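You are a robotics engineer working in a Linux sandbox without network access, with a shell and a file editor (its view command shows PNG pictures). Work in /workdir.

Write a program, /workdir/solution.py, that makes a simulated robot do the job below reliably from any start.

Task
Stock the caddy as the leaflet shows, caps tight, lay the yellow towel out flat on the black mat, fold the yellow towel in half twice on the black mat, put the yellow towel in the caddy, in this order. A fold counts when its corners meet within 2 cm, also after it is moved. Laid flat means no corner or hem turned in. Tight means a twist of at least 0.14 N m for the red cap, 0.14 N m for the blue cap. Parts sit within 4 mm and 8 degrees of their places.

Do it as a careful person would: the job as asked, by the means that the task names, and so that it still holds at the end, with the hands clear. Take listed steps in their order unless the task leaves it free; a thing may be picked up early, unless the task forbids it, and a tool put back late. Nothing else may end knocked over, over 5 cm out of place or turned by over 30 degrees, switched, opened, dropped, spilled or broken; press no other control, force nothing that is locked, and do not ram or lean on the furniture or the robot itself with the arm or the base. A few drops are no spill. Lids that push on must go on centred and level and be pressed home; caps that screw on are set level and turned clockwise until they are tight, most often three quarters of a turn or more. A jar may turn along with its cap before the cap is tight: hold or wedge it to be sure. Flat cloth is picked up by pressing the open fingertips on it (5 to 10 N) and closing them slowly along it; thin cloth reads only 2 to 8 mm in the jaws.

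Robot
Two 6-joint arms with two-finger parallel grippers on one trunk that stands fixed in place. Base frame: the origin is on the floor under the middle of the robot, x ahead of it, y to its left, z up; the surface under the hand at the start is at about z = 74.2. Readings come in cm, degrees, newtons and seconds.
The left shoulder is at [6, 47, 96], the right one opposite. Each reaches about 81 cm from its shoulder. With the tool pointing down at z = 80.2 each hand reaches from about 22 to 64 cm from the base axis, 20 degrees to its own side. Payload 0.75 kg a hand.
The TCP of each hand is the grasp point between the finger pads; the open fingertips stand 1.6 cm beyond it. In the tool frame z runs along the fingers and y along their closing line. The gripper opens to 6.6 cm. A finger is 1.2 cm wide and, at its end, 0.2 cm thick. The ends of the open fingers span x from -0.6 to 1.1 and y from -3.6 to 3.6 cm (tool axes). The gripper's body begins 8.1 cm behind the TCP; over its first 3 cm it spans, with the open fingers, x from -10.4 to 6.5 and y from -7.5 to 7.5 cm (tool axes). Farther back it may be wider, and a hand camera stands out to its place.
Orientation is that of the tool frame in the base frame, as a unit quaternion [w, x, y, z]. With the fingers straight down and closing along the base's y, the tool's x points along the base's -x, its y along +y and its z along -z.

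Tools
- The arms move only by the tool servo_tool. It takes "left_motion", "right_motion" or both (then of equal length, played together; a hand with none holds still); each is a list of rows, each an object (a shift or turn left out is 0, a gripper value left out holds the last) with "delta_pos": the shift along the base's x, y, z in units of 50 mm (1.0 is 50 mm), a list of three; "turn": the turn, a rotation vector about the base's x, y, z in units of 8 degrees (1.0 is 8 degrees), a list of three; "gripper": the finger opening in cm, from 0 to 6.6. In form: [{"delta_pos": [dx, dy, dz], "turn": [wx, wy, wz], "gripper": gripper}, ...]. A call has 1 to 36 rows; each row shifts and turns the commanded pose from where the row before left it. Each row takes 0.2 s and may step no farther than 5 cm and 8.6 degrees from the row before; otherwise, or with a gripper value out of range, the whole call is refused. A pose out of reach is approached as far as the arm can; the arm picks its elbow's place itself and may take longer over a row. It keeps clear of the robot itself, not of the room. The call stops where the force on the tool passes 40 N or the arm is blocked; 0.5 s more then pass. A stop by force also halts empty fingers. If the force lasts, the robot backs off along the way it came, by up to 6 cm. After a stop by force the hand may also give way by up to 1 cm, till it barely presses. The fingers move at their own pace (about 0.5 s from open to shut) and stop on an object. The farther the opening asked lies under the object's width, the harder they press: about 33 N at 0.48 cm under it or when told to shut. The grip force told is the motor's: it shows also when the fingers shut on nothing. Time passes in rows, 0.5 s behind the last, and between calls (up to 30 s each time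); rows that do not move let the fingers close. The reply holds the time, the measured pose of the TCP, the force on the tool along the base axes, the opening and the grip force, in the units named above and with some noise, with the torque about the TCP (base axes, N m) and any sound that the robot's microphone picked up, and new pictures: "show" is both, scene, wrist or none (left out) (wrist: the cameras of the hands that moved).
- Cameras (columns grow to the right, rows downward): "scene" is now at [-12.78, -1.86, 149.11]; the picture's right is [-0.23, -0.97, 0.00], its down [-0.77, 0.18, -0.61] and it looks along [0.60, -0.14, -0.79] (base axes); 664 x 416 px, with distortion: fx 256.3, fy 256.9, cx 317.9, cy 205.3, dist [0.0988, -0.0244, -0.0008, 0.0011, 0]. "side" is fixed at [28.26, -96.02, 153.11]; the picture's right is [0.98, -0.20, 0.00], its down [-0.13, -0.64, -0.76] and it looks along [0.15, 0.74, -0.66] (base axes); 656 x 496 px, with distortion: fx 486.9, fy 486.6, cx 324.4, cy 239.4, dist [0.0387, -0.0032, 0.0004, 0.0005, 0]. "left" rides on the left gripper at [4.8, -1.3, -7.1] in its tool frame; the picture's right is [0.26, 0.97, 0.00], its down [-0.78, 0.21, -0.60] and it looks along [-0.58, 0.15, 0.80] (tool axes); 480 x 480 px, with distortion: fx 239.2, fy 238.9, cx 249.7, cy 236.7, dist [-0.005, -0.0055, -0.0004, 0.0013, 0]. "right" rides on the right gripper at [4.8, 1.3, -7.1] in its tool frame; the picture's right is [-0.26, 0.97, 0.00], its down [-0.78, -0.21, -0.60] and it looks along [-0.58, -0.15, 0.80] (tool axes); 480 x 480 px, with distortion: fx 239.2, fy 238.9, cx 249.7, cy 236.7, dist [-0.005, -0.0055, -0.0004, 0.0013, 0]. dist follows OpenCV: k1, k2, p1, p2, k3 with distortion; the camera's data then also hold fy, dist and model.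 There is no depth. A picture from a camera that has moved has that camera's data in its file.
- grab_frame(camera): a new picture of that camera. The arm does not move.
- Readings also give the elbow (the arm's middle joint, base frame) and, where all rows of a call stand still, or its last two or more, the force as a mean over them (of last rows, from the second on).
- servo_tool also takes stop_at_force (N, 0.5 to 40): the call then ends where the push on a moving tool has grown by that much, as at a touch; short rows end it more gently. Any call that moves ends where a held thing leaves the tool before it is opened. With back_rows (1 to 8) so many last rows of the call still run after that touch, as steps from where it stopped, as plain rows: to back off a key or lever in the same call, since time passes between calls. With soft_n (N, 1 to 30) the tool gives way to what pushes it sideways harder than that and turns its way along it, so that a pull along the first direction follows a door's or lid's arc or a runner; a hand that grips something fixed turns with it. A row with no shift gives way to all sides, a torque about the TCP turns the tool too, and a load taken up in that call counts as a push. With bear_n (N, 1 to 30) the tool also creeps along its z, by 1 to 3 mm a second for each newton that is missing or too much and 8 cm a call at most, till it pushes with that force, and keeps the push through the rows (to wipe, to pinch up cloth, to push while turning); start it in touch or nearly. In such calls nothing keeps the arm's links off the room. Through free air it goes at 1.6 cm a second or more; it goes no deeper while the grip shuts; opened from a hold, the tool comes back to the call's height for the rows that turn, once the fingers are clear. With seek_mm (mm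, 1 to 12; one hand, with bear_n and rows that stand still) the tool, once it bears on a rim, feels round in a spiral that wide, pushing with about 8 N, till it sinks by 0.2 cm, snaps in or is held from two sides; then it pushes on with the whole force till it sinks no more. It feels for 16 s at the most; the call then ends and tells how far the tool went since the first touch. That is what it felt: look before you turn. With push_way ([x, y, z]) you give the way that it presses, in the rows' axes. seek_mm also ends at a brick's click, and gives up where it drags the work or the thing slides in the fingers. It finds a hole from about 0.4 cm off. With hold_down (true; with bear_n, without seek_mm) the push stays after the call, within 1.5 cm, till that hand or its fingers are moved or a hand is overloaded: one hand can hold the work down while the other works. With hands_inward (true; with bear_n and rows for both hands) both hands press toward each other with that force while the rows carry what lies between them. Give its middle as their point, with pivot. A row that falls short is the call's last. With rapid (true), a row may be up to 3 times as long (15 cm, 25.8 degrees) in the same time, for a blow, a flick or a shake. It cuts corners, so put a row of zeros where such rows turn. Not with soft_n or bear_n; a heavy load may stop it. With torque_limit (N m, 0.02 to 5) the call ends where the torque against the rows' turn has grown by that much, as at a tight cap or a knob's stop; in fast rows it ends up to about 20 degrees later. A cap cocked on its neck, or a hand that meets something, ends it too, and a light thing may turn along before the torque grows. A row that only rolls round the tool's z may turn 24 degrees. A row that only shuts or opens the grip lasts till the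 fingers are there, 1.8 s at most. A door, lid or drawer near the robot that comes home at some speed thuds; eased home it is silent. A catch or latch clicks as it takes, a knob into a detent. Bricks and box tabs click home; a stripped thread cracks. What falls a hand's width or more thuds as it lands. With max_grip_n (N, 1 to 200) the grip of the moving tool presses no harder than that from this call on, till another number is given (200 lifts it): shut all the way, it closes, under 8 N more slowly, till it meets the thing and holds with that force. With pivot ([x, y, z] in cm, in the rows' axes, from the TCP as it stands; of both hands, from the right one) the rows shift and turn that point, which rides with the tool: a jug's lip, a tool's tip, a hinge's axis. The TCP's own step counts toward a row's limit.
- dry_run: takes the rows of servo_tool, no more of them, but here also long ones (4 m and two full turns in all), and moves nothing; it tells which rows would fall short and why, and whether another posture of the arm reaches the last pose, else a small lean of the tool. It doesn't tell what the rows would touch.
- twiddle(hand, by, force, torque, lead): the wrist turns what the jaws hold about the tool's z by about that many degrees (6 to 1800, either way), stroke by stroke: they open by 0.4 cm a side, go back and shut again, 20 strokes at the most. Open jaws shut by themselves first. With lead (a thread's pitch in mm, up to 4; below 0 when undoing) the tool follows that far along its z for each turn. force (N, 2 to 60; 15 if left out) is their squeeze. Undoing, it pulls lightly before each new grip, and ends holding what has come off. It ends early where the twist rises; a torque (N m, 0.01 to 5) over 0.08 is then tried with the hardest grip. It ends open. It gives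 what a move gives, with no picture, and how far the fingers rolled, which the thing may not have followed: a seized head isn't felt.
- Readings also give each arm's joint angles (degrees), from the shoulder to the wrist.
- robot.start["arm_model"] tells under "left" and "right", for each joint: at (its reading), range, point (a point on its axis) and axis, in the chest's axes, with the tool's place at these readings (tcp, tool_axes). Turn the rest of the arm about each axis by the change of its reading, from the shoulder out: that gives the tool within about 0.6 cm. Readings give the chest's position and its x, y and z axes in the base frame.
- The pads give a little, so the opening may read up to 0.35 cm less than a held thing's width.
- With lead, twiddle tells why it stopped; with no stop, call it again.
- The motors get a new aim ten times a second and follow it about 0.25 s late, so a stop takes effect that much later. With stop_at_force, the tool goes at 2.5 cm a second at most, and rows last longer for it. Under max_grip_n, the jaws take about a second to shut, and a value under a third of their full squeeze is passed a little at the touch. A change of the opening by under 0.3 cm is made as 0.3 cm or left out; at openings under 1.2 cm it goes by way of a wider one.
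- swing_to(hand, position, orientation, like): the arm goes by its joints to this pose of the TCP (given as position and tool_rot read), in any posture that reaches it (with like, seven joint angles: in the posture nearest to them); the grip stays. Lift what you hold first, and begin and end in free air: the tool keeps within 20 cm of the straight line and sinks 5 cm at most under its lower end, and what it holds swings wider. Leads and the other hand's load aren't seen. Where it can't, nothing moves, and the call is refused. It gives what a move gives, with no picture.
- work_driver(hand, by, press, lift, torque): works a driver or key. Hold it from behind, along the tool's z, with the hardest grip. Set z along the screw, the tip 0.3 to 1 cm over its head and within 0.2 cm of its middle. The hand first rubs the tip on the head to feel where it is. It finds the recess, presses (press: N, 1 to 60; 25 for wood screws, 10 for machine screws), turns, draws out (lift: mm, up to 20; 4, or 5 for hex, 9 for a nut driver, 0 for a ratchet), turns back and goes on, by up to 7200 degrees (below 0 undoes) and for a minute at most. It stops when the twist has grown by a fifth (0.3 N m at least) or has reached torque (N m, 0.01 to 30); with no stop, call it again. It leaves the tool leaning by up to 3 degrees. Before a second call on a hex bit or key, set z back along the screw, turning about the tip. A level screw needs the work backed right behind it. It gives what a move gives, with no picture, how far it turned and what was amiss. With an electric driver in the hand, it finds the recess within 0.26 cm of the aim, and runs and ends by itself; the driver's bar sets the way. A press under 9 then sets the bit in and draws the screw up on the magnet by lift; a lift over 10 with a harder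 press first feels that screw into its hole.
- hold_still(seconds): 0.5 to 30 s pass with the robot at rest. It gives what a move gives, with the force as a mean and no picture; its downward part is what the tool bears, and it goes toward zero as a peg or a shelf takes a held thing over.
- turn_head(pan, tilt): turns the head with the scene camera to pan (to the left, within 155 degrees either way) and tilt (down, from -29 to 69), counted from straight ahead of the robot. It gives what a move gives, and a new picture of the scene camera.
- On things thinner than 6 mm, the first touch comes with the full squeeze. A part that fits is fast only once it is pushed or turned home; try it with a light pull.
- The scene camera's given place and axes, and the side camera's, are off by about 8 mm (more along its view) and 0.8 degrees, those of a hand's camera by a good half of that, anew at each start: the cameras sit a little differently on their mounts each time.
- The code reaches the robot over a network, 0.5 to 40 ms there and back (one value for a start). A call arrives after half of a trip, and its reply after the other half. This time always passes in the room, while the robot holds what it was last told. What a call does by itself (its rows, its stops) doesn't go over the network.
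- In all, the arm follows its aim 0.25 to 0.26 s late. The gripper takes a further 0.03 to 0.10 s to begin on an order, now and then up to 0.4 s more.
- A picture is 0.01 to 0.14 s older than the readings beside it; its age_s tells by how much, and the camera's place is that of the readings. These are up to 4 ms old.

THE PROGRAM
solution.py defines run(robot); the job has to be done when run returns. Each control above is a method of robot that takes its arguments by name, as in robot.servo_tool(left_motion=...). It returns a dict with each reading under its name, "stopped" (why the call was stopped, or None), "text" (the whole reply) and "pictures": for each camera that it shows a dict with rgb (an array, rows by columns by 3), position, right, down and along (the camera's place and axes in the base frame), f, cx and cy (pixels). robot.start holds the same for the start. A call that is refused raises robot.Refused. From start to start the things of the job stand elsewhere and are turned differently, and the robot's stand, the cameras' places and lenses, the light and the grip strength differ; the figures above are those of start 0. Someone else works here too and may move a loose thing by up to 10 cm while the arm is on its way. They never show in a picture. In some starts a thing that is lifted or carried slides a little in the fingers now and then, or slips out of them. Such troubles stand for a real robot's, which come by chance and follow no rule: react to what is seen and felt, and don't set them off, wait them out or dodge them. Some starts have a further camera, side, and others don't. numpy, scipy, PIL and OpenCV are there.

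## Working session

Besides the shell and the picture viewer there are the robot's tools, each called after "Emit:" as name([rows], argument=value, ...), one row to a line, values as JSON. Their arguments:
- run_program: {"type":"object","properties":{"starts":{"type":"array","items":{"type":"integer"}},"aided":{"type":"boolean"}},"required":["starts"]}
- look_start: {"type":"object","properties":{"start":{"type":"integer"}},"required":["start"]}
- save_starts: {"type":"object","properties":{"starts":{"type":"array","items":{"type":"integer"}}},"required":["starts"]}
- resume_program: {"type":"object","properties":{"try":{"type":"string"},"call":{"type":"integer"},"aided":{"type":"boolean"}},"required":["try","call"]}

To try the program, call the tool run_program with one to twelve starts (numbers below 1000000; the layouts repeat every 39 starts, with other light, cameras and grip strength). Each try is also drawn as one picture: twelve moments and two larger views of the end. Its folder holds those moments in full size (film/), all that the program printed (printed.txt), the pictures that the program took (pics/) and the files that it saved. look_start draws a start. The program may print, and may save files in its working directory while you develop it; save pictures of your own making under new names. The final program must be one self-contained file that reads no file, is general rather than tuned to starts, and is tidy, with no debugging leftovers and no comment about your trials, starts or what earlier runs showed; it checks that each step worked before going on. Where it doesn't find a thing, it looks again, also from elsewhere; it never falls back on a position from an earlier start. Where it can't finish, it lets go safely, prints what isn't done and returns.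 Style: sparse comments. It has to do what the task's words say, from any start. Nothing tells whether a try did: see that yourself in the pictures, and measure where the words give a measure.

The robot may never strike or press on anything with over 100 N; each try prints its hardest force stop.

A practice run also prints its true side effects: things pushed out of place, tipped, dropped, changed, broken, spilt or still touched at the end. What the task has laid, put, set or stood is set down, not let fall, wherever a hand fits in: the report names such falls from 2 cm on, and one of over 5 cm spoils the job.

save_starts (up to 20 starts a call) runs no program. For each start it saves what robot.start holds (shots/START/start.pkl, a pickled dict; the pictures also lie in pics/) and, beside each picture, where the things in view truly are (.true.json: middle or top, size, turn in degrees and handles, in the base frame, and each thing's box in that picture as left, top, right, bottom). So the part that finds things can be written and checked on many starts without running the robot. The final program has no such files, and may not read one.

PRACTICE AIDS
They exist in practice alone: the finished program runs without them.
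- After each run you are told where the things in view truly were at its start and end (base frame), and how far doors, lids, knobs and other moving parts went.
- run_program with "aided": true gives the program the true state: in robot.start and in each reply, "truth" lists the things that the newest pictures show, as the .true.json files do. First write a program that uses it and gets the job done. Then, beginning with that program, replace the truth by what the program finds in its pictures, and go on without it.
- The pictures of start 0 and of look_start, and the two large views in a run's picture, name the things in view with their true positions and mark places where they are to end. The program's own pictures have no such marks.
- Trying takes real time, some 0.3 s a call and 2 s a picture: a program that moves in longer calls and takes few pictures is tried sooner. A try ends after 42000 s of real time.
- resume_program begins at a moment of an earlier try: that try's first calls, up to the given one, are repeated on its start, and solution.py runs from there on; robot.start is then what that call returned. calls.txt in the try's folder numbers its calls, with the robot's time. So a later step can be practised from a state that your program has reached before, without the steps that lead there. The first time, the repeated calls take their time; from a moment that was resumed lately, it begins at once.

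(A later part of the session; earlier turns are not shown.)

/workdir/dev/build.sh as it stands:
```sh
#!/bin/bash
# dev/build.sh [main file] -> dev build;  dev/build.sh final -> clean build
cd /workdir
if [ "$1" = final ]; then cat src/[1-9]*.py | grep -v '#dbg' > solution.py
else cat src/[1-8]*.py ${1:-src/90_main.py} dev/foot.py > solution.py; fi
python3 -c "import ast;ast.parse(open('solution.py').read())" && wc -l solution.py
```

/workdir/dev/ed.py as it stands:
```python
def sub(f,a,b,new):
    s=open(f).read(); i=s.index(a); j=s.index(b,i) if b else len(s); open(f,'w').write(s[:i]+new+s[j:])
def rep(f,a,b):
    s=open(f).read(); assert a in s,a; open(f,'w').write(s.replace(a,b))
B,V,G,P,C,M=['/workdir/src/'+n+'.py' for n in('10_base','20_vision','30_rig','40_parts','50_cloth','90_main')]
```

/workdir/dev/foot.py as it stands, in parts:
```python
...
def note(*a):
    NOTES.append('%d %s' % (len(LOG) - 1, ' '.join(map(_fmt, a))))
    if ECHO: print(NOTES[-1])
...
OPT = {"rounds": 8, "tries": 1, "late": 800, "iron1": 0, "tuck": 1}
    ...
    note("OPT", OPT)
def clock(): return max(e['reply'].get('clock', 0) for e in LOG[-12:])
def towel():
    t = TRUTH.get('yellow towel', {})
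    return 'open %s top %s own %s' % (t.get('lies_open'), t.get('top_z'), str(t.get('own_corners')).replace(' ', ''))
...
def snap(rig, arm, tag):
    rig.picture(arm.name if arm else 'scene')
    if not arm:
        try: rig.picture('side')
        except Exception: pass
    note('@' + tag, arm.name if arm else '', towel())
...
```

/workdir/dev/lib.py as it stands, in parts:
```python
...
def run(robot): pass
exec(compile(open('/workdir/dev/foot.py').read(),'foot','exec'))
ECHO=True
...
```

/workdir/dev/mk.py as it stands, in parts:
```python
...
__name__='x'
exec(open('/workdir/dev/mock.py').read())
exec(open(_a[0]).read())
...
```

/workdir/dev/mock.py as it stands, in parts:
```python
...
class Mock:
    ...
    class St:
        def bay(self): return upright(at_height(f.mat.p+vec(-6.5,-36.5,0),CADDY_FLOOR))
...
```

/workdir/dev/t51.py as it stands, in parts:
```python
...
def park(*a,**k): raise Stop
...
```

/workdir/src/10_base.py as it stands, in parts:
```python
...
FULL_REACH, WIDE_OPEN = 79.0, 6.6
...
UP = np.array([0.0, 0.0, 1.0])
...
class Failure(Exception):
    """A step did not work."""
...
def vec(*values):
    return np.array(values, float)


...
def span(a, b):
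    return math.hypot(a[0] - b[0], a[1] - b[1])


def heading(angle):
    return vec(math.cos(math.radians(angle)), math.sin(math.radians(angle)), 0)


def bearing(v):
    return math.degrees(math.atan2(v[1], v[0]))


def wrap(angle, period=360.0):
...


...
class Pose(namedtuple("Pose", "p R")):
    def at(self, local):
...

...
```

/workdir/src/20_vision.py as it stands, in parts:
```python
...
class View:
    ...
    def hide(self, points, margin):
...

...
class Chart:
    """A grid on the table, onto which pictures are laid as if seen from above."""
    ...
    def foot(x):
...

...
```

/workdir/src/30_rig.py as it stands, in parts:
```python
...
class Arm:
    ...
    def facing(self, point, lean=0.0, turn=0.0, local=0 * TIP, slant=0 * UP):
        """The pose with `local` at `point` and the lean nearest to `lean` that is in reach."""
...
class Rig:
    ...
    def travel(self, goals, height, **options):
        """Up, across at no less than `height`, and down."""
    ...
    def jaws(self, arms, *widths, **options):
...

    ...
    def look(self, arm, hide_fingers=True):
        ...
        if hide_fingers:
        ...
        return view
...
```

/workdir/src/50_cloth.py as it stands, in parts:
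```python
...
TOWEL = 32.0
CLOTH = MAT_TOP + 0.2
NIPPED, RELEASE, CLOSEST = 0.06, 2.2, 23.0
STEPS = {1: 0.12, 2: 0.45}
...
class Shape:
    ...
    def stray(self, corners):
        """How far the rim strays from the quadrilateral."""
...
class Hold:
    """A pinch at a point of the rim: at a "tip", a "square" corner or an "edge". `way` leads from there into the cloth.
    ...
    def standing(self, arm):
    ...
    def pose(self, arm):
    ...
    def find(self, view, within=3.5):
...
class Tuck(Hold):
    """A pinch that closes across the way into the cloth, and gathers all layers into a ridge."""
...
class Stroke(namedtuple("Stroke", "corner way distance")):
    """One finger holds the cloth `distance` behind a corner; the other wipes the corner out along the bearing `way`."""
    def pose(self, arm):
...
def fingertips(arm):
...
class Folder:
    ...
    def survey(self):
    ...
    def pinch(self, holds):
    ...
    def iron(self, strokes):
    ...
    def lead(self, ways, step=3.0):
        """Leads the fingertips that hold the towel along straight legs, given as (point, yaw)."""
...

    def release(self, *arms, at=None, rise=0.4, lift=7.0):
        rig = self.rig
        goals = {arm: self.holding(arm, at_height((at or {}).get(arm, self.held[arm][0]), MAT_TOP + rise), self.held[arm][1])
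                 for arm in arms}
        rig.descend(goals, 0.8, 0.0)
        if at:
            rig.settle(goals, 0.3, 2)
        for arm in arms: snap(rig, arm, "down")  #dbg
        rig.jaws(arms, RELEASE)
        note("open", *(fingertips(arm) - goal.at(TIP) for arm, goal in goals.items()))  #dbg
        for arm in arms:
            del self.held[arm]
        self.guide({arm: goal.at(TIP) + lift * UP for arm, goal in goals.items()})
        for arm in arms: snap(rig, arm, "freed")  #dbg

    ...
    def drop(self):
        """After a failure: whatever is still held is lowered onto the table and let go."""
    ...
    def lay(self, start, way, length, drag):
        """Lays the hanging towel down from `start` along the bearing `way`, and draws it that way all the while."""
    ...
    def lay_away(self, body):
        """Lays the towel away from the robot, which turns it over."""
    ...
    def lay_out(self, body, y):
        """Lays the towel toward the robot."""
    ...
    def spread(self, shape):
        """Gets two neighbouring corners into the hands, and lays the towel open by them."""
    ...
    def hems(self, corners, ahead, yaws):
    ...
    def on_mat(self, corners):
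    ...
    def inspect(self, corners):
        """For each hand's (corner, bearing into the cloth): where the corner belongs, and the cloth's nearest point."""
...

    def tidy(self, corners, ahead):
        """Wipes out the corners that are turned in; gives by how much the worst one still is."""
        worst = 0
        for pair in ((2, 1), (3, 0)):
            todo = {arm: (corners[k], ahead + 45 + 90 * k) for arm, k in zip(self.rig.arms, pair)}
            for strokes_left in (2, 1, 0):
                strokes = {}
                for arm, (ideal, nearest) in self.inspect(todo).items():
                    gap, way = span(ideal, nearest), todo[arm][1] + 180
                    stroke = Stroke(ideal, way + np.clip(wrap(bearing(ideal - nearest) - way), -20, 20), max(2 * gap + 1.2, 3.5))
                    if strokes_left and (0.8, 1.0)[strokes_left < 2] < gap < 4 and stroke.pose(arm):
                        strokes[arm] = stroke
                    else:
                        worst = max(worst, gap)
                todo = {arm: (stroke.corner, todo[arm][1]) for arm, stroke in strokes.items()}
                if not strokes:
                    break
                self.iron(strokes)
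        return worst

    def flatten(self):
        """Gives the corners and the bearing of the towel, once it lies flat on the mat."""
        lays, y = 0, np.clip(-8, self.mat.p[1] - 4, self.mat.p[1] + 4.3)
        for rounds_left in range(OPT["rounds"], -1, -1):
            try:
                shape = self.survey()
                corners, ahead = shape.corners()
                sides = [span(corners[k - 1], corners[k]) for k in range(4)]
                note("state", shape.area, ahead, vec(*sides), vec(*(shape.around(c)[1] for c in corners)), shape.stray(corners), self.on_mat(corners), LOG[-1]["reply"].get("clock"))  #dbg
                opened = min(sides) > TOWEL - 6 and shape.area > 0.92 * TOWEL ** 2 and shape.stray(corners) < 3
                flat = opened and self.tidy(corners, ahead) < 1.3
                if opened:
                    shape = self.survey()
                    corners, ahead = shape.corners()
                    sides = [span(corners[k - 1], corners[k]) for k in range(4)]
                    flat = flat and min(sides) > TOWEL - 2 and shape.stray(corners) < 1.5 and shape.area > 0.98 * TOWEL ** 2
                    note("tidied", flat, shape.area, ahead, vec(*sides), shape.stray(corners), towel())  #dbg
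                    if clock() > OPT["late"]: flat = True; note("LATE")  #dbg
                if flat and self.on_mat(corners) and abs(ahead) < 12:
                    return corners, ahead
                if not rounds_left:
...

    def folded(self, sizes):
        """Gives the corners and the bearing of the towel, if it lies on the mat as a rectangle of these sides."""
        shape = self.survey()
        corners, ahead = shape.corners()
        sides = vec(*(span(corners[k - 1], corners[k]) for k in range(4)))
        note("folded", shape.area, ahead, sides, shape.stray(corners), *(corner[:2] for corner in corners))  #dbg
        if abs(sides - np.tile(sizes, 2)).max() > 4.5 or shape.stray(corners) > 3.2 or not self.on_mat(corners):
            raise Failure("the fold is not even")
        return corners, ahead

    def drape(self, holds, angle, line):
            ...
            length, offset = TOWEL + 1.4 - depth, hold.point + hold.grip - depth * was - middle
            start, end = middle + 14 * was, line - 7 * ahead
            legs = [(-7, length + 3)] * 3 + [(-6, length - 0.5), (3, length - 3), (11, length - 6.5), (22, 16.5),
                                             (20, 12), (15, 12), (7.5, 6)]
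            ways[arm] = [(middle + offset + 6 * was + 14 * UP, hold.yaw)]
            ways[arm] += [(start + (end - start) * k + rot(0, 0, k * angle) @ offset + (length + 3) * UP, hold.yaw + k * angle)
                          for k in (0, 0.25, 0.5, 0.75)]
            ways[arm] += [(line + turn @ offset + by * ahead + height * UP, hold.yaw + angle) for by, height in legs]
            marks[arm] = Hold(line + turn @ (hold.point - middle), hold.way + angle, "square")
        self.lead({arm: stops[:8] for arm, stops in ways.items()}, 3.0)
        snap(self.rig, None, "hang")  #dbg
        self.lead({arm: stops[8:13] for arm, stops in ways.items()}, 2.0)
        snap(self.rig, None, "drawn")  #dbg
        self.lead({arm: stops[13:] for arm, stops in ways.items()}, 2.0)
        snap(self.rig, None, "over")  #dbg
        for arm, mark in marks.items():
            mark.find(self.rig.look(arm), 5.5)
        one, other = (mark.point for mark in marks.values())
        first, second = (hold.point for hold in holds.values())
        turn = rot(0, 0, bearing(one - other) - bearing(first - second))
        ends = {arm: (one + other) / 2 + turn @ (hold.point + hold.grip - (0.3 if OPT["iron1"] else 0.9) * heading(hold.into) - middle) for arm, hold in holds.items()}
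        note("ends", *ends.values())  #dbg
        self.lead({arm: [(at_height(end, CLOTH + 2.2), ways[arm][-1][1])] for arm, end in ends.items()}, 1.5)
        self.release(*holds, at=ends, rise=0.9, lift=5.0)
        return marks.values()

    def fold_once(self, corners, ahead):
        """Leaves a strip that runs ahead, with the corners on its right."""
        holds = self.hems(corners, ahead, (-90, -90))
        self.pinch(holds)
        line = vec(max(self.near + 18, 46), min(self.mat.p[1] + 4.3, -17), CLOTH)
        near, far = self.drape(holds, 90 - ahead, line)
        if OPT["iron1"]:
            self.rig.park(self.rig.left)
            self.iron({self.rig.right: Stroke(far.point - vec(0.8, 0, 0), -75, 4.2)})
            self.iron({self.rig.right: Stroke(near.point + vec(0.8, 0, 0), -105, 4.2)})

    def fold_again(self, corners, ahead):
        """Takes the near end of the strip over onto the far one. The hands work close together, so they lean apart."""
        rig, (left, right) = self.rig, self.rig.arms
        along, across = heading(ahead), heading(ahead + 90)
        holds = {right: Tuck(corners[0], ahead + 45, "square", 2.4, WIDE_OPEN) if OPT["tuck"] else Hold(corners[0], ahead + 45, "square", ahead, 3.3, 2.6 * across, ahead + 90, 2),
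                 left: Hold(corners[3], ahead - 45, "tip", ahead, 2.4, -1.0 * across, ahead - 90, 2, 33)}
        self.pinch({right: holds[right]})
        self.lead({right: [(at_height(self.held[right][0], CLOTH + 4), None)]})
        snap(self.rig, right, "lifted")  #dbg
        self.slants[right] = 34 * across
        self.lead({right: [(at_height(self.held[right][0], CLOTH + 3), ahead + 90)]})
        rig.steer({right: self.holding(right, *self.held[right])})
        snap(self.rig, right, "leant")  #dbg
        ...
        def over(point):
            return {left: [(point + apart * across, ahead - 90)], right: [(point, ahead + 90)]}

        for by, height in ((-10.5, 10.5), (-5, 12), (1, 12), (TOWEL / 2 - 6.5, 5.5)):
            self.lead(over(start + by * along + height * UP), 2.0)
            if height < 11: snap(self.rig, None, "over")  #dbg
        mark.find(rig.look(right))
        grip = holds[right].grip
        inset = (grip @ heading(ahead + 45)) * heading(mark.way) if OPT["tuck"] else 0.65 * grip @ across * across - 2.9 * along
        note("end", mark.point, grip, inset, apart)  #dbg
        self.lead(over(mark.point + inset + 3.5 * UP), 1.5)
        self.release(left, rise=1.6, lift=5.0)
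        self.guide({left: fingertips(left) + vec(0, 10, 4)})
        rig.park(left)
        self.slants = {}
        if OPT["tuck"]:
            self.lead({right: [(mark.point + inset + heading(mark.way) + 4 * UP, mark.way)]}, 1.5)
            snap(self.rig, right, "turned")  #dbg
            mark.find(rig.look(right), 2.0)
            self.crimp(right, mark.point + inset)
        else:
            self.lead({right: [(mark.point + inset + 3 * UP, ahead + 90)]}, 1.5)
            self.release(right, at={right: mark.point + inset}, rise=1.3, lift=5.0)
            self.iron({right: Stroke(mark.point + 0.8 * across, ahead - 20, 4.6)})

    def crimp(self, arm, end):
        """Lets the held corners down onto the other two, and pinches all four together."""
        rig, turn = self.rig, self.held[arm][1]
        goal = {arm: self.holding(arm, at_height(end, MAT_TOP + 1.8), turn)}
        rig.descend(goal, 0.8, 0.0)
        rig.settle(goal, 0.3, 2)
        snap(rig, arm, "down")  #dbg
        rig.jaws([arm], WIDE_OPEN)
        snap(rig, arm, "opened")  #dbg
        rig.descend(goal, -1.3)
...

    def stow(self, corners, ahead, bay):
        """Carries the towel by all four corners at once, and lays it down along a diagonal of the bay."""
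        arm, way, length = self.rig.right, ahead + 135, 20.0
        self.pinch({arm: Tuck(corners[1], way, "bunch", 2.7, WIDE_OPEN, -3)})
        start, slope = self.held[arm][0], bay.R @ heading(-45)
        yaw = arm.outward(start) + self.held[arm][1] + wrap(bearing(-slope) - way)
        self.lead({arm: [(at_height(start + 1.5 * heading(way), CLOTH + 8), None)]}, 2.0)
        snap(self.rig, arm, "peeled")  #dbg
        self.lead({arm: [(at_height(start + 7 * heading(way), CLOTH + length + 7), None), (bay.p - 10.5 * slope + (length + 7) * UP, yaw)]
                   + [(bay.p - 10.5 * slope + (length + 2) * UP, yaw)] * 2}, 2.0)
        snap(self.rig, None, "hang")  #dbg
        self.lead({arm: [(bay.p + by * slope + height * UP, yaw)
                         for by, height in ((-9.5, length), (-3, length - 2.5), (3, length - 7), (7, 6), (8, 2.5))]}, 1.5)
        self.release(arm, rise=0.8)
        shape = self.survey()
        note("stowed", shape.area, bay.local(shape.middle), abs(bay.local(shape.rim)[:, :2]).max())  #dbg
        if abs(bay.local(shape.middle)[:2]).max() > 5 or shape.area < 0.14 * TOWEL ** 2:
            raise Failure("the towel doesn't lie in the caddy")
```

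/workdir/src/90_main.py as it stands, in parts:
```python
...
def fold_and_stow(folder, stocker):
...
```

```bash
cd /workdir && python3 - <<'E'
exec(open('/workdir/dev/ed.py').read())
rep(C,'def release(self, *arms, at=None, rise=0.4, lift=7.0):','def release(self, *arms, at=None, rise=0.4, lift=7.0, opening=2.2):')
rep(C,'rig.jaws(arms, RELEASE)','rig.jaws(arms, opening)')
rep(C,'NIPPED, RELEASE, CLOSEST = 0.06, 2.2, 23.0','NIPPED, CLOSEST = 0.06, 23.0')
sub(C,'    def tidy(self','    def folded(self','''    def tidy(self, corners, ahead):
        """Wipes out the corners that are turned in; gives by how much the far ones and the near ones still are."""
        worst = []
        for pair in ((2, 1), (3, 0)):
            ways = {arm: ahead + 45 + 90 * k for arm, k in zip(self.rig.arms, pair)}
            found, strokes = self.inspect({arm: (corners[k], ways[arm]) for arm, k in zip(ways, pair)}), {}
            for arm, (ideal, nearest) in found.items():
                gap, way = span(ideal, nearest), ways[arm] + 180
                stroke = Stroke(ideal, way + np.clip(wrap(bearing(ideal - nearest) - way), -20, 20), max(2 * gap + 1.2, 3.5))
                if 0.8 < gap < 4 and stroke.pose(arm):
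                    strokes[arm] = stroke
            if strokes:
                self.iron(strokes)
                found.update(self.inspect({arm: (stroke.corner, ways[arm]) for arm, stroke in strokes.items()}))
            worst.append(max(span(*points) for points in found.values()))
        return worst

    def state(self):
        shape = self.survey()
        corners, ahead = shape.corners()
        sides = vec(*(span(corners[k - 1], corners[k]) for k in range(4)))
        note("state", shape.area, ahead, sides, shape.stray(corners), self.on_mat(corners), clock(), *(corner[:2] for corner in corners))  #dbg
        return shape, corners, ahead, sides

    def flatten(self):
        """Gives the corners and the bearing of the towel, once it lies flat on the mat."""
        lays, y = 0, np.clip(-8, self.mat.p[1] - 3, self.mat.p[1] + 3)
        for rounds_left in range(OPT["rounds"], -1, -1):
            try:
                shape, corners, ahead, sides = self.state()
                far = near = 0
                opened = min(sides) > TOWEL - 6 and shape.area > 0.92 * TOWEL ** 2 and shape.stray(corners) < 3
                if opened:
                    far, near = self.tidy(corners, ahead)
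                    shape, corners, ahead, sides = self.state()
                smooth = min(sides) > TOWEL - 2 and shape.stray(corners) < 1.6 and shape.area > 1.03 * TOWEL ** 2
                note("judged", opened, smooth, far, near)  #dbg
                if opened and clock() > OPT["late"]: smooth, far, near = True, 0, 0; note("LATE")  #dbg
                if opened and smooth and max(far, near) < 1 and self.on_mat(corners) and abs(ahead) < 12:
                    return corners, ahead
                if not rounds_left:
                    break
                if clock() > OPT["late"] + 150: break  #dbg
                holds = self.hems(corners, ahead, (-90, 90))
                reached = all(hold.standing(arm)[1] < 60 for arm, hold in holds.items())
                lays += 1
                if (sides[0] < TOWEL - 4.5 and not opened) or shape.area < 0.7 * TOWEL ** 2 or not reached or lays > 6 - 3 * (not opened):
                    lays = 0
                    self.spread(shape)
                elif near > 1.2 or (max(far, near) > 1 and self.on_mat(corners)) or sides[0] < TOWEL - 3:
                    self.pinch({arm: Hold(hold.point, hold.way, yaw=hold.way - 90 * arm.side, depth=2.4) for arm, hold in holds.items()})
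                    self.lay_away(shape.middle)
                else:
                    self.pinch(holds)
                    self.lay_out(shape.middle, y)
            except Failure as failure:
                note("FAIL", failure)  #dbg
                self.drop()
        raise Failure("the towel doesn't come to lie flat")

''')
sub(C,'        shape = self.survey()\n        corners, ahead = shape.corners()\n        sides = vec(*(span(corners[k - 1], corners[k]) for k in range(4)))\n        note("folded"','        if abs(sides - np.tile','        shape, corners, ahead, sides = self.state()\n')
E
grep -n "def folded" -A8 src/50_cloth.py; python3 dev/top.py 038_start23:370,508 038_start31:308 038_start8:354 038_start28:366 038_start30:332
```

```text
500:    def folded(self, sizes):
501-        """Gives the corners and the bearing of the towel, if it lies on the mat as a rectangle of these sides."""
502-        shape, corners, ahead, sides = self.state()
503-        if abs(sides - np.tile(sizes, 2)).max() > 4.5 or shape.stray(corners) > 3.2 or not self.on_mat(corners):
504-            raise Failure("the fold is not even")
505-        return corners, ahead
506-
507-    def drape(self, holds, angle, line):
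508-        """Hangs the towel and turns it by `angle`, draws its lower half onto the mat with the hem at `line`,
```

View /workdir/v/a.png

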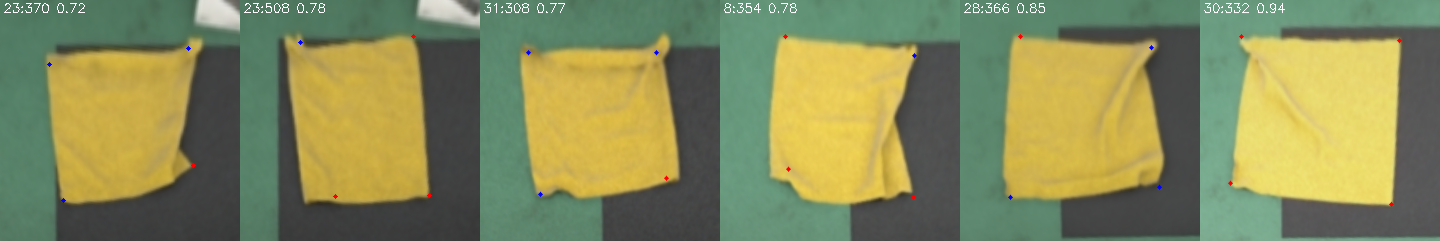

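```bash
cd /workdir && python3 - <<'E'
exec(open('/workdir/dev/ed.py').read())
rep(C,'if (sides[0] < TOWEL - 4.5 and not opened) or shape.area < 0.7 * TOWEL ** 2 or not reached or lays > 6 - 3 * (not opened):','if sides[0] < CLOSEST + 1 or shape.area < 0.7 * TOWEL ** 2 or not reached or lays > (7 if opened else 3):')
rep(C,'marks[arm] = Hold(line + turn @ (hold.point - middle), hold.way + angle, "square")','marks[arm] = Hold(line + vec(0.8, -2.6, 0) + turn @ (hold.point - middle), hold.way + angle, "square")')
rep(C,'mark.find(self.rig.look(arm), 5.5)','mark.find(self.rig.look(arm), 4.5)')
rep(C,'(0.3 if OPT["iron1"] else 0.9)','0.3')
sub(C,'        if OPT["iron1"]:\n','    def fold_again(','''        self.rig.park(self.rig.left)
        self.iron({self.rig.right: Stroke(far.point - vec(0.8, 0, 0), -75, 4.2)})
        self.iron({self.rig.right: Stroke(near.point + vec(0.8, 0, 0), -105, 4.2)})

''')
rep(C,'Tuck(corners[0], ahead + 45, "square", 2.4, WIDE_OPEN) if OPT["tuck"] else Hold(corners[0]','Hold(corners[0]')
rep(C,'''        inset = (grip @ heading(ahead + 45)) * heading(mark.way) if OPT["tuck"] else 0.65 * grip @ across * across - 2.9 * along
''','''        inset = (grip @ across + 0.2) * across - (grip @ along + 0.1) * along
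''')
sub(C,'        if OPT["tuck"]:\n','    def stow(','''        self.lead({right: [(mark.point + inset + 3 * UP, ahead + 90)]}, 1.5)
        self.release(right, at={right: mark.point + inset}, rise=1.3, lift=5.0)
        self.iron({right: Stroke(mark.point + 0.8 * across, ahead - 20, 4.6)})

    def left_behind(self, arm):
        """How much cloth lies on the mat on the outer side of a lifted tuck."""
        view, tip = self.rig.look(arm), fingertips(arm)
        view.hide(arm.pose.at(list(product((-1, 4.5), (-0.7, 0.7), (0, 2)))), 0)
        chart = Chart(tip - 9, tip + 9, 0.1)
        outside = (chart.xy - tip[:2]) @ arm.pose.R[:2, 0] > 0
        return chart.lay(view, view.share["yellow"], CLOTH)[outside].sum() * chart.cell ** 2

''')
rep(C,'''        snap(self.rig, arm, "peeled")  #dbg
''','''        note("@peeled", self.left_behind(arm), towel())  #dbg
''')
rep(C,'"bunch", 2.7, WIDE_OPEN, -3)','"bunch", 2.6, WIDE_OPEN, -3)')
rep(C,'''        self.release(arm, rise=0.8)
        shape = self.survey()
''','''        self.release(arm, rise=0.8, opening=4.5)
        self.rig.travel({arm: arm.facing(bay.p + 6 * slope, 0, 30 * arm.side, vec(1, 0, 15))}, 88, grip=WIDE_OPEN); snap(self.rig, arm, "bay")  #dbg
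        shape = self.survey()
''')
F='/workdir/dev/foot.py'
sub(F,'OPT = {','def clock()','''OPT = {"rounds": 9, "tries": 1, "late": 750}
def choose(rig): pass
''')
E
grep -n "OPT" src/*.py | cut -c1-140; sed -n '/def drape/,/def left_behind/p' src/50_cloth.py | grep -n -i "iron\|inset"; timeout 560 python3 dev/mock.py 44.5 -23 1 late=140 2>&1 | tail -25 | cut -c1-160
```

```text
src/50_cloth.py:467:        for rounds_left in range(OPT["rounds"], -1, -1):
src/50_cloth.py:477:                if opened and clock() > OPT["late"]: smooth, far, near = True, 0, 0; note("LATE")  #dbg
src/50_cloth.py:482:                if clock() > OPT["late"] + 150: break  #dbg
src/90_main.py:4:    for tries_left in range(OPT["tries"])[::-1]:
41:        self.iron({self.rig.right: Stroke(far.point - vec(0.8, 0, 0), -75, 4.2)})
42:        self.iron({self.rig.right: Stroke(near.point + vec(0.8, 0, 0), -105, 4.2)})
72:        inset = (grip @ across + 0.2) * across - (grip @ along + 0.1) * along
73:        note("end", mark.point, grip, inset, apart)  #dbg
74:        self.lead(over(mark.point + inset + 3.5 * UP), 1.5)
79:        self.lead({right: [(mark.point + inset + 3 * UP, ahead + 90)]}, 1.5)
80:        self.release(right, at={right: mark.point + inset}, rise=1.3, lift=5.0)
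81:        self.iron({right: Stroke(mark.point + 0.8 * across, ahead - 20, 4.6)})
         ~~~~~~~~~~~~~^^^^^^^^
  File "<string>", line 8, in fold_and_stow
  File "/workdir/src/50_cloth.py", line 504, in folded
    raise Failure("the fold is not even")
Failure: the fold is not even

1 state 537.88 -37.18 [20.59 21.98 24.96 21.92] 2.82 False 1.00 [45.00 25.00] [57.25 6.75] [70.75 27.75] [55.00 43.00]
93 state 1073.00 4.04 [32.08 32.31 32.33 32.33] 0.44 False 120.80 [36.00 -17.75] [68.25 -15.75] [66.00 16.50] [33.75 14.25]
95 inspect left [65.70 16.46 74.40] 0.06 95.71 open None top 74.4 own [[68.0,-15.5,74.4],[36.1,-17.6,74.4],[33.8,14.1,74.4],[65.7,
96 inspect right [68.02 -15.51 74.40] 0.08 96.44 open None top 74.4 own [[68.0,-15.5,74.4],[36.1,-17.6,74.4],[33.8,14.1,74.4],[65.
98 inspect left [33.83 14.19 74.40] 0.04 96.62 open None top 74.4 own [[68.0,-15.5,74.4],[36.1,-17.6,74.4],[33.8,14.1,74.4],[65.7,
99 inspect right [36.07 -17.59 74.40] 0.05 96.81 open None top 74.4 own [[68.0,-15.5,74.4],[36.1,-17.6,74.4],[33.8,14.1,74.4],[65.
101 state 1073.00 4.04 [32.08 32.31 32.33 32.33] 0.44 False 130.70 [36.00 -17.75] [68.25 -15.75] [66.00 16.50] [33.75 14.25]
131 state 981.56 0.49 [30.50 32.00 31.75 32.52] 3.25 True 163.70 [26.50 -35.50] [58.50 -35.75] [58.50 -4.00] [26.00 -5.00]
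159 state 1030.69 -4.40 [32.27 28.80 31.39 33.11] 1.98 True 195.10 [27.75 -36.25] [56.50 -38.00] [59.50 -6.75] [26.50 -4.00]
161 inspect left [59.04 -6.50 74.40] 0.07 94.97 open None top 76.6 own [[56.6,-37.7,74.4],[28.3,-34.9,74.4],[26.7,-4.0,74.4],[59.1
162 inspect right [56.52 -37.76 74.40] 0.00 93.87 open None top 76.6 own [[56.6,-37.7,74.4],[28.3,-34.9,74.4],[26.7,-4.0,74.4],[59
164 inspect left [26.72 -3.91 74.40] 0.12 98.46 open None top 76.6 own [[56.6,-37.7,74.4],[28.3,-34.9,74.4],[26.7,-4.0,74.4],[59.1
165 inspect right [27.21 -35.78 74.40] 0.00 93.87 open None top 76.6 own [[56.6,-37.7,74.4],[28.3,-34.9,74.4],[26.7,-4.0,74.4],[59
167 state 1030.69 -4.40 [32.27 28.80 31.39 33.11] 1.98 True 206.20 [27.75 -36.25] [56.50 -38.00] [59.50 -6.75] [26.50 -4.00]
221 state 491.12 8.41 [15.17 32.22 12.81 32.91] 1.59 True 267.40 [34.00 -19.00] [65.75 -13.50] [64.50 -0.75] [31.75 -4.00]
253 end [48.77 -16.45 74.40] [2.88 3.05 0.00] [-3.77 2.27 0.00] 10.00
283 state 265.94 7.28 [14.83 18.31 11.31 15.76] 3.31 True 329.70 [34.00 -18.75] [51.75 -14.25] [48.25 -3.50] [32.50 -4.00]
283 FAIL the fold is not even
clock 330.3999999999734 gap (np.float64(1.6451830782153054), array([31.38,  0.52, 93.65]), array([60.21,  2.08, 93.31]))
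```

```bash
cd /workdir && tail -30 dev/mock.py | cut -c1-220
```

```text
        for _ in range(20): self.step()
        return self.reply()
    def grab_frame(self,camera):
        p=dict(S0['pictures'][camera]); pose=SCENE if camera=='scene' else self.pose[camera].carry(self.mount[camera])
        v=View({**p,'rgb':p['rgb'][:2,:2]},pose,np.zeros(3)); im=np.zeros_like(p['rgb']); im[:]=(72,100,84)
        def poly(pts,col):
            if (pose.local(pts)[:,2]>1).all(): cv2.fillConvexPoly(im,(np.clip(v.project(pts),-3000,3000)*16).astype(np.int32),col,cv2.LINE_AA,4)
        for i in range(6):
            for j in range(6): poly(self.mat.at((np.array([[0,0,0],[1,0,0],[1,1,0],[0,1,0]])+vec(i-3,j-3,0))/6*vec(42,44,0)),(60,60,60))
        for q in self.quads: poly(self.x[q],(200,170,70))
        if camera=='scene': self.film.append(im[80:400,120:520,::-1].copy())
        p.update(rgb=im,position=pose.p,right=pose.R[:,0],down=pose.R[:,1],along=pose.R[:,2]); return self.reply({camera:p})
def rawpose_rel(n):
    w,x,y,z=S0[n+'_tool_rot']; return Pose(vec(*S0[n+'_position']),Ro.from_quat([x,y,z,w]).as_matrix()).relative(rawpose(S0['pictures'][n]))
SCENE=rawpose(S0['pictures']['scene'])
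def setup(mx,my,seed=0):
    mat=upright(vec(mx,my,MAT_TOP)); m=Mock(mat,seed); LOG.clear(); rig=Rig(_Tap(m)); rig.scene_cast=np.zeros(3)
    for a in rig.arms: a.mount,a.cast=m.mount[a.name],np.zeros(3)
    return m,rig,Folder(rig,mat)
if __name__=='__main__':
    mx,my=float(sys.argv[1]),float(sys.argv[2]); m,rig,f=setup(mx,my,int(sys.argv[3]))
    ECHO=False
    for kv in sys.argv[4:]: OPT[kv.split('=')[0]]=float(kv.split('=')[1])
    class St:
        def bay(self): return upright(at_height(f.mat.p+vec(-6.5,-36.5,0),CADDY_FLOOR))
    exec(open('/workdir/src/90_main.py').read()); OPT['rounds']=int(OPT['rounds'])
    try: fold_and_stow(f,St())
    except Exception: print(traceback.format_exc()[-600:])
    print('\n'.join(n[:130] for n in NOTES if n.split()[1] in('FAIL','state','tidied','inspect','end','crimp','folded','stowed','RESYNC'))); print('clock',m.clock,'gap',m.gap)
    mont(m.film,'/workdir/v/mock.png',8,200)
```

```bash
cd /workdir && python3 - <<'E'
exec(open('/workdir/dev/ed.py').read())
rep('/workdir/dev/mock.py',"    try: fold_and_stow(f,St())","    if OPT.get('lax'): f.folded=lambda sizes: f.state()[1:3]\n    try: fold_and_stow(f,St())")
rep('/workdir/dev/mock.py',"'end','crimp'","'end','@peeled'")
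rep('/workdir/dev/mock.py',"'tidied','inspect',","'judged',")
E
timeout 570 python3 dev/mock.py 49.5 -13 2 late=100 lax=1 2>&1 | tail -14 | cut -c1-160
```

```text
Failure: the towel is not where it was

1 state 555.62 30.96 [26.52 21.36 22.85 19.31] 5.56 False 1.00 [58.50 6.00] [70.00 24.00] [58.50 43.75] [45.75 29.25]
1 judged False False 0 0
93 state 973.12 -1.38 [29.01 30.48 31.55 32.77] 2.80 False 117.40 [37.00 -13.50] [67.25 -17.25] [69.00 14.25] [36.25 15.50]
101 state 973.12 -1.38 [29.01 30.48 31.55 32.77] 2.80 False 127.30 [37.00 -13.50] [67.25 -17.25] [69.00 14.25] [36.25 15.50]
101 judged True False 0.61 0.08
131 state 894.69 1.48 [29.77 33.34 26.08 32.02] 2.94 True 159.90 [31.00 -26.50] [64.00 -21.75] [62.00 4.25] [30.00 3.25]
131 judged False False 0 0
159 state 948.06 3.81 [32.25 29.83 31.85 27.31] 0.72 True 190.90 [31.00 -26.25] [60.75 -24.00] [58.25 7.75] [31.00 6.00]
167 state 948.06 3.81 [32.25 29.83 31.85 27.31] 0.72 True 200.80 [31.00 -26.25] [60.75 -24.00] [58.25 7.75] [31.00 6.00]
167 judged True False 0.07 0.17
186 FAIL the towel is not where it was
clock 231.40000000003548 gap (np.float64(3.2528365526718743), array([32.61,  6.11, 92.5 ]), array([60.56,  3.01, 92.1 ]))
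```

```bash
cd /workdir && timeout 570 python3 dev/mock.py 44.5 -23 1 late=140 lax=1 2>&1 | tail -7 | cut -c1-160
```

```text
167 judged True False 0.07 0.12
221 state 491.12 8.41 [15.17 32.22 12.81 32.91] 1.59 True 267.40 [34.00 -19.00] [65.75 -13.50] [64.50 -0.75] [31.75 -4.00]
253 end [48.77 -16.45 74.40] [2.88 3.05 0.00] [-3.77 2.27 0.00] 10.00
283 state 265.94 7.28 [14.83 18.31 11.31 15.76] 3.31 True 329.70 [34.00 -18.75] [51.75 -14.25] [48.25 -3.50] [32.50 -4.00]
295 @peeled 3.75 open None top 82.9 own [[47.9,-15.0,81.6],[46.2,-13.0,82.2],[46.0,-11.2,80.5],[49.6,-11.8,81.7]]
308 stowed 196.94 [2.63 -3.46 0.00] 12.25
clock 366.79999999994027 gap (np.float64(1.6451830782153054), array([31.38,  0.52, 93.65]), array([60.21,  2.08, 93.31]))
```

```bash
cd /workdir && dev/build.sh
```

```text
1694 solution.py
```

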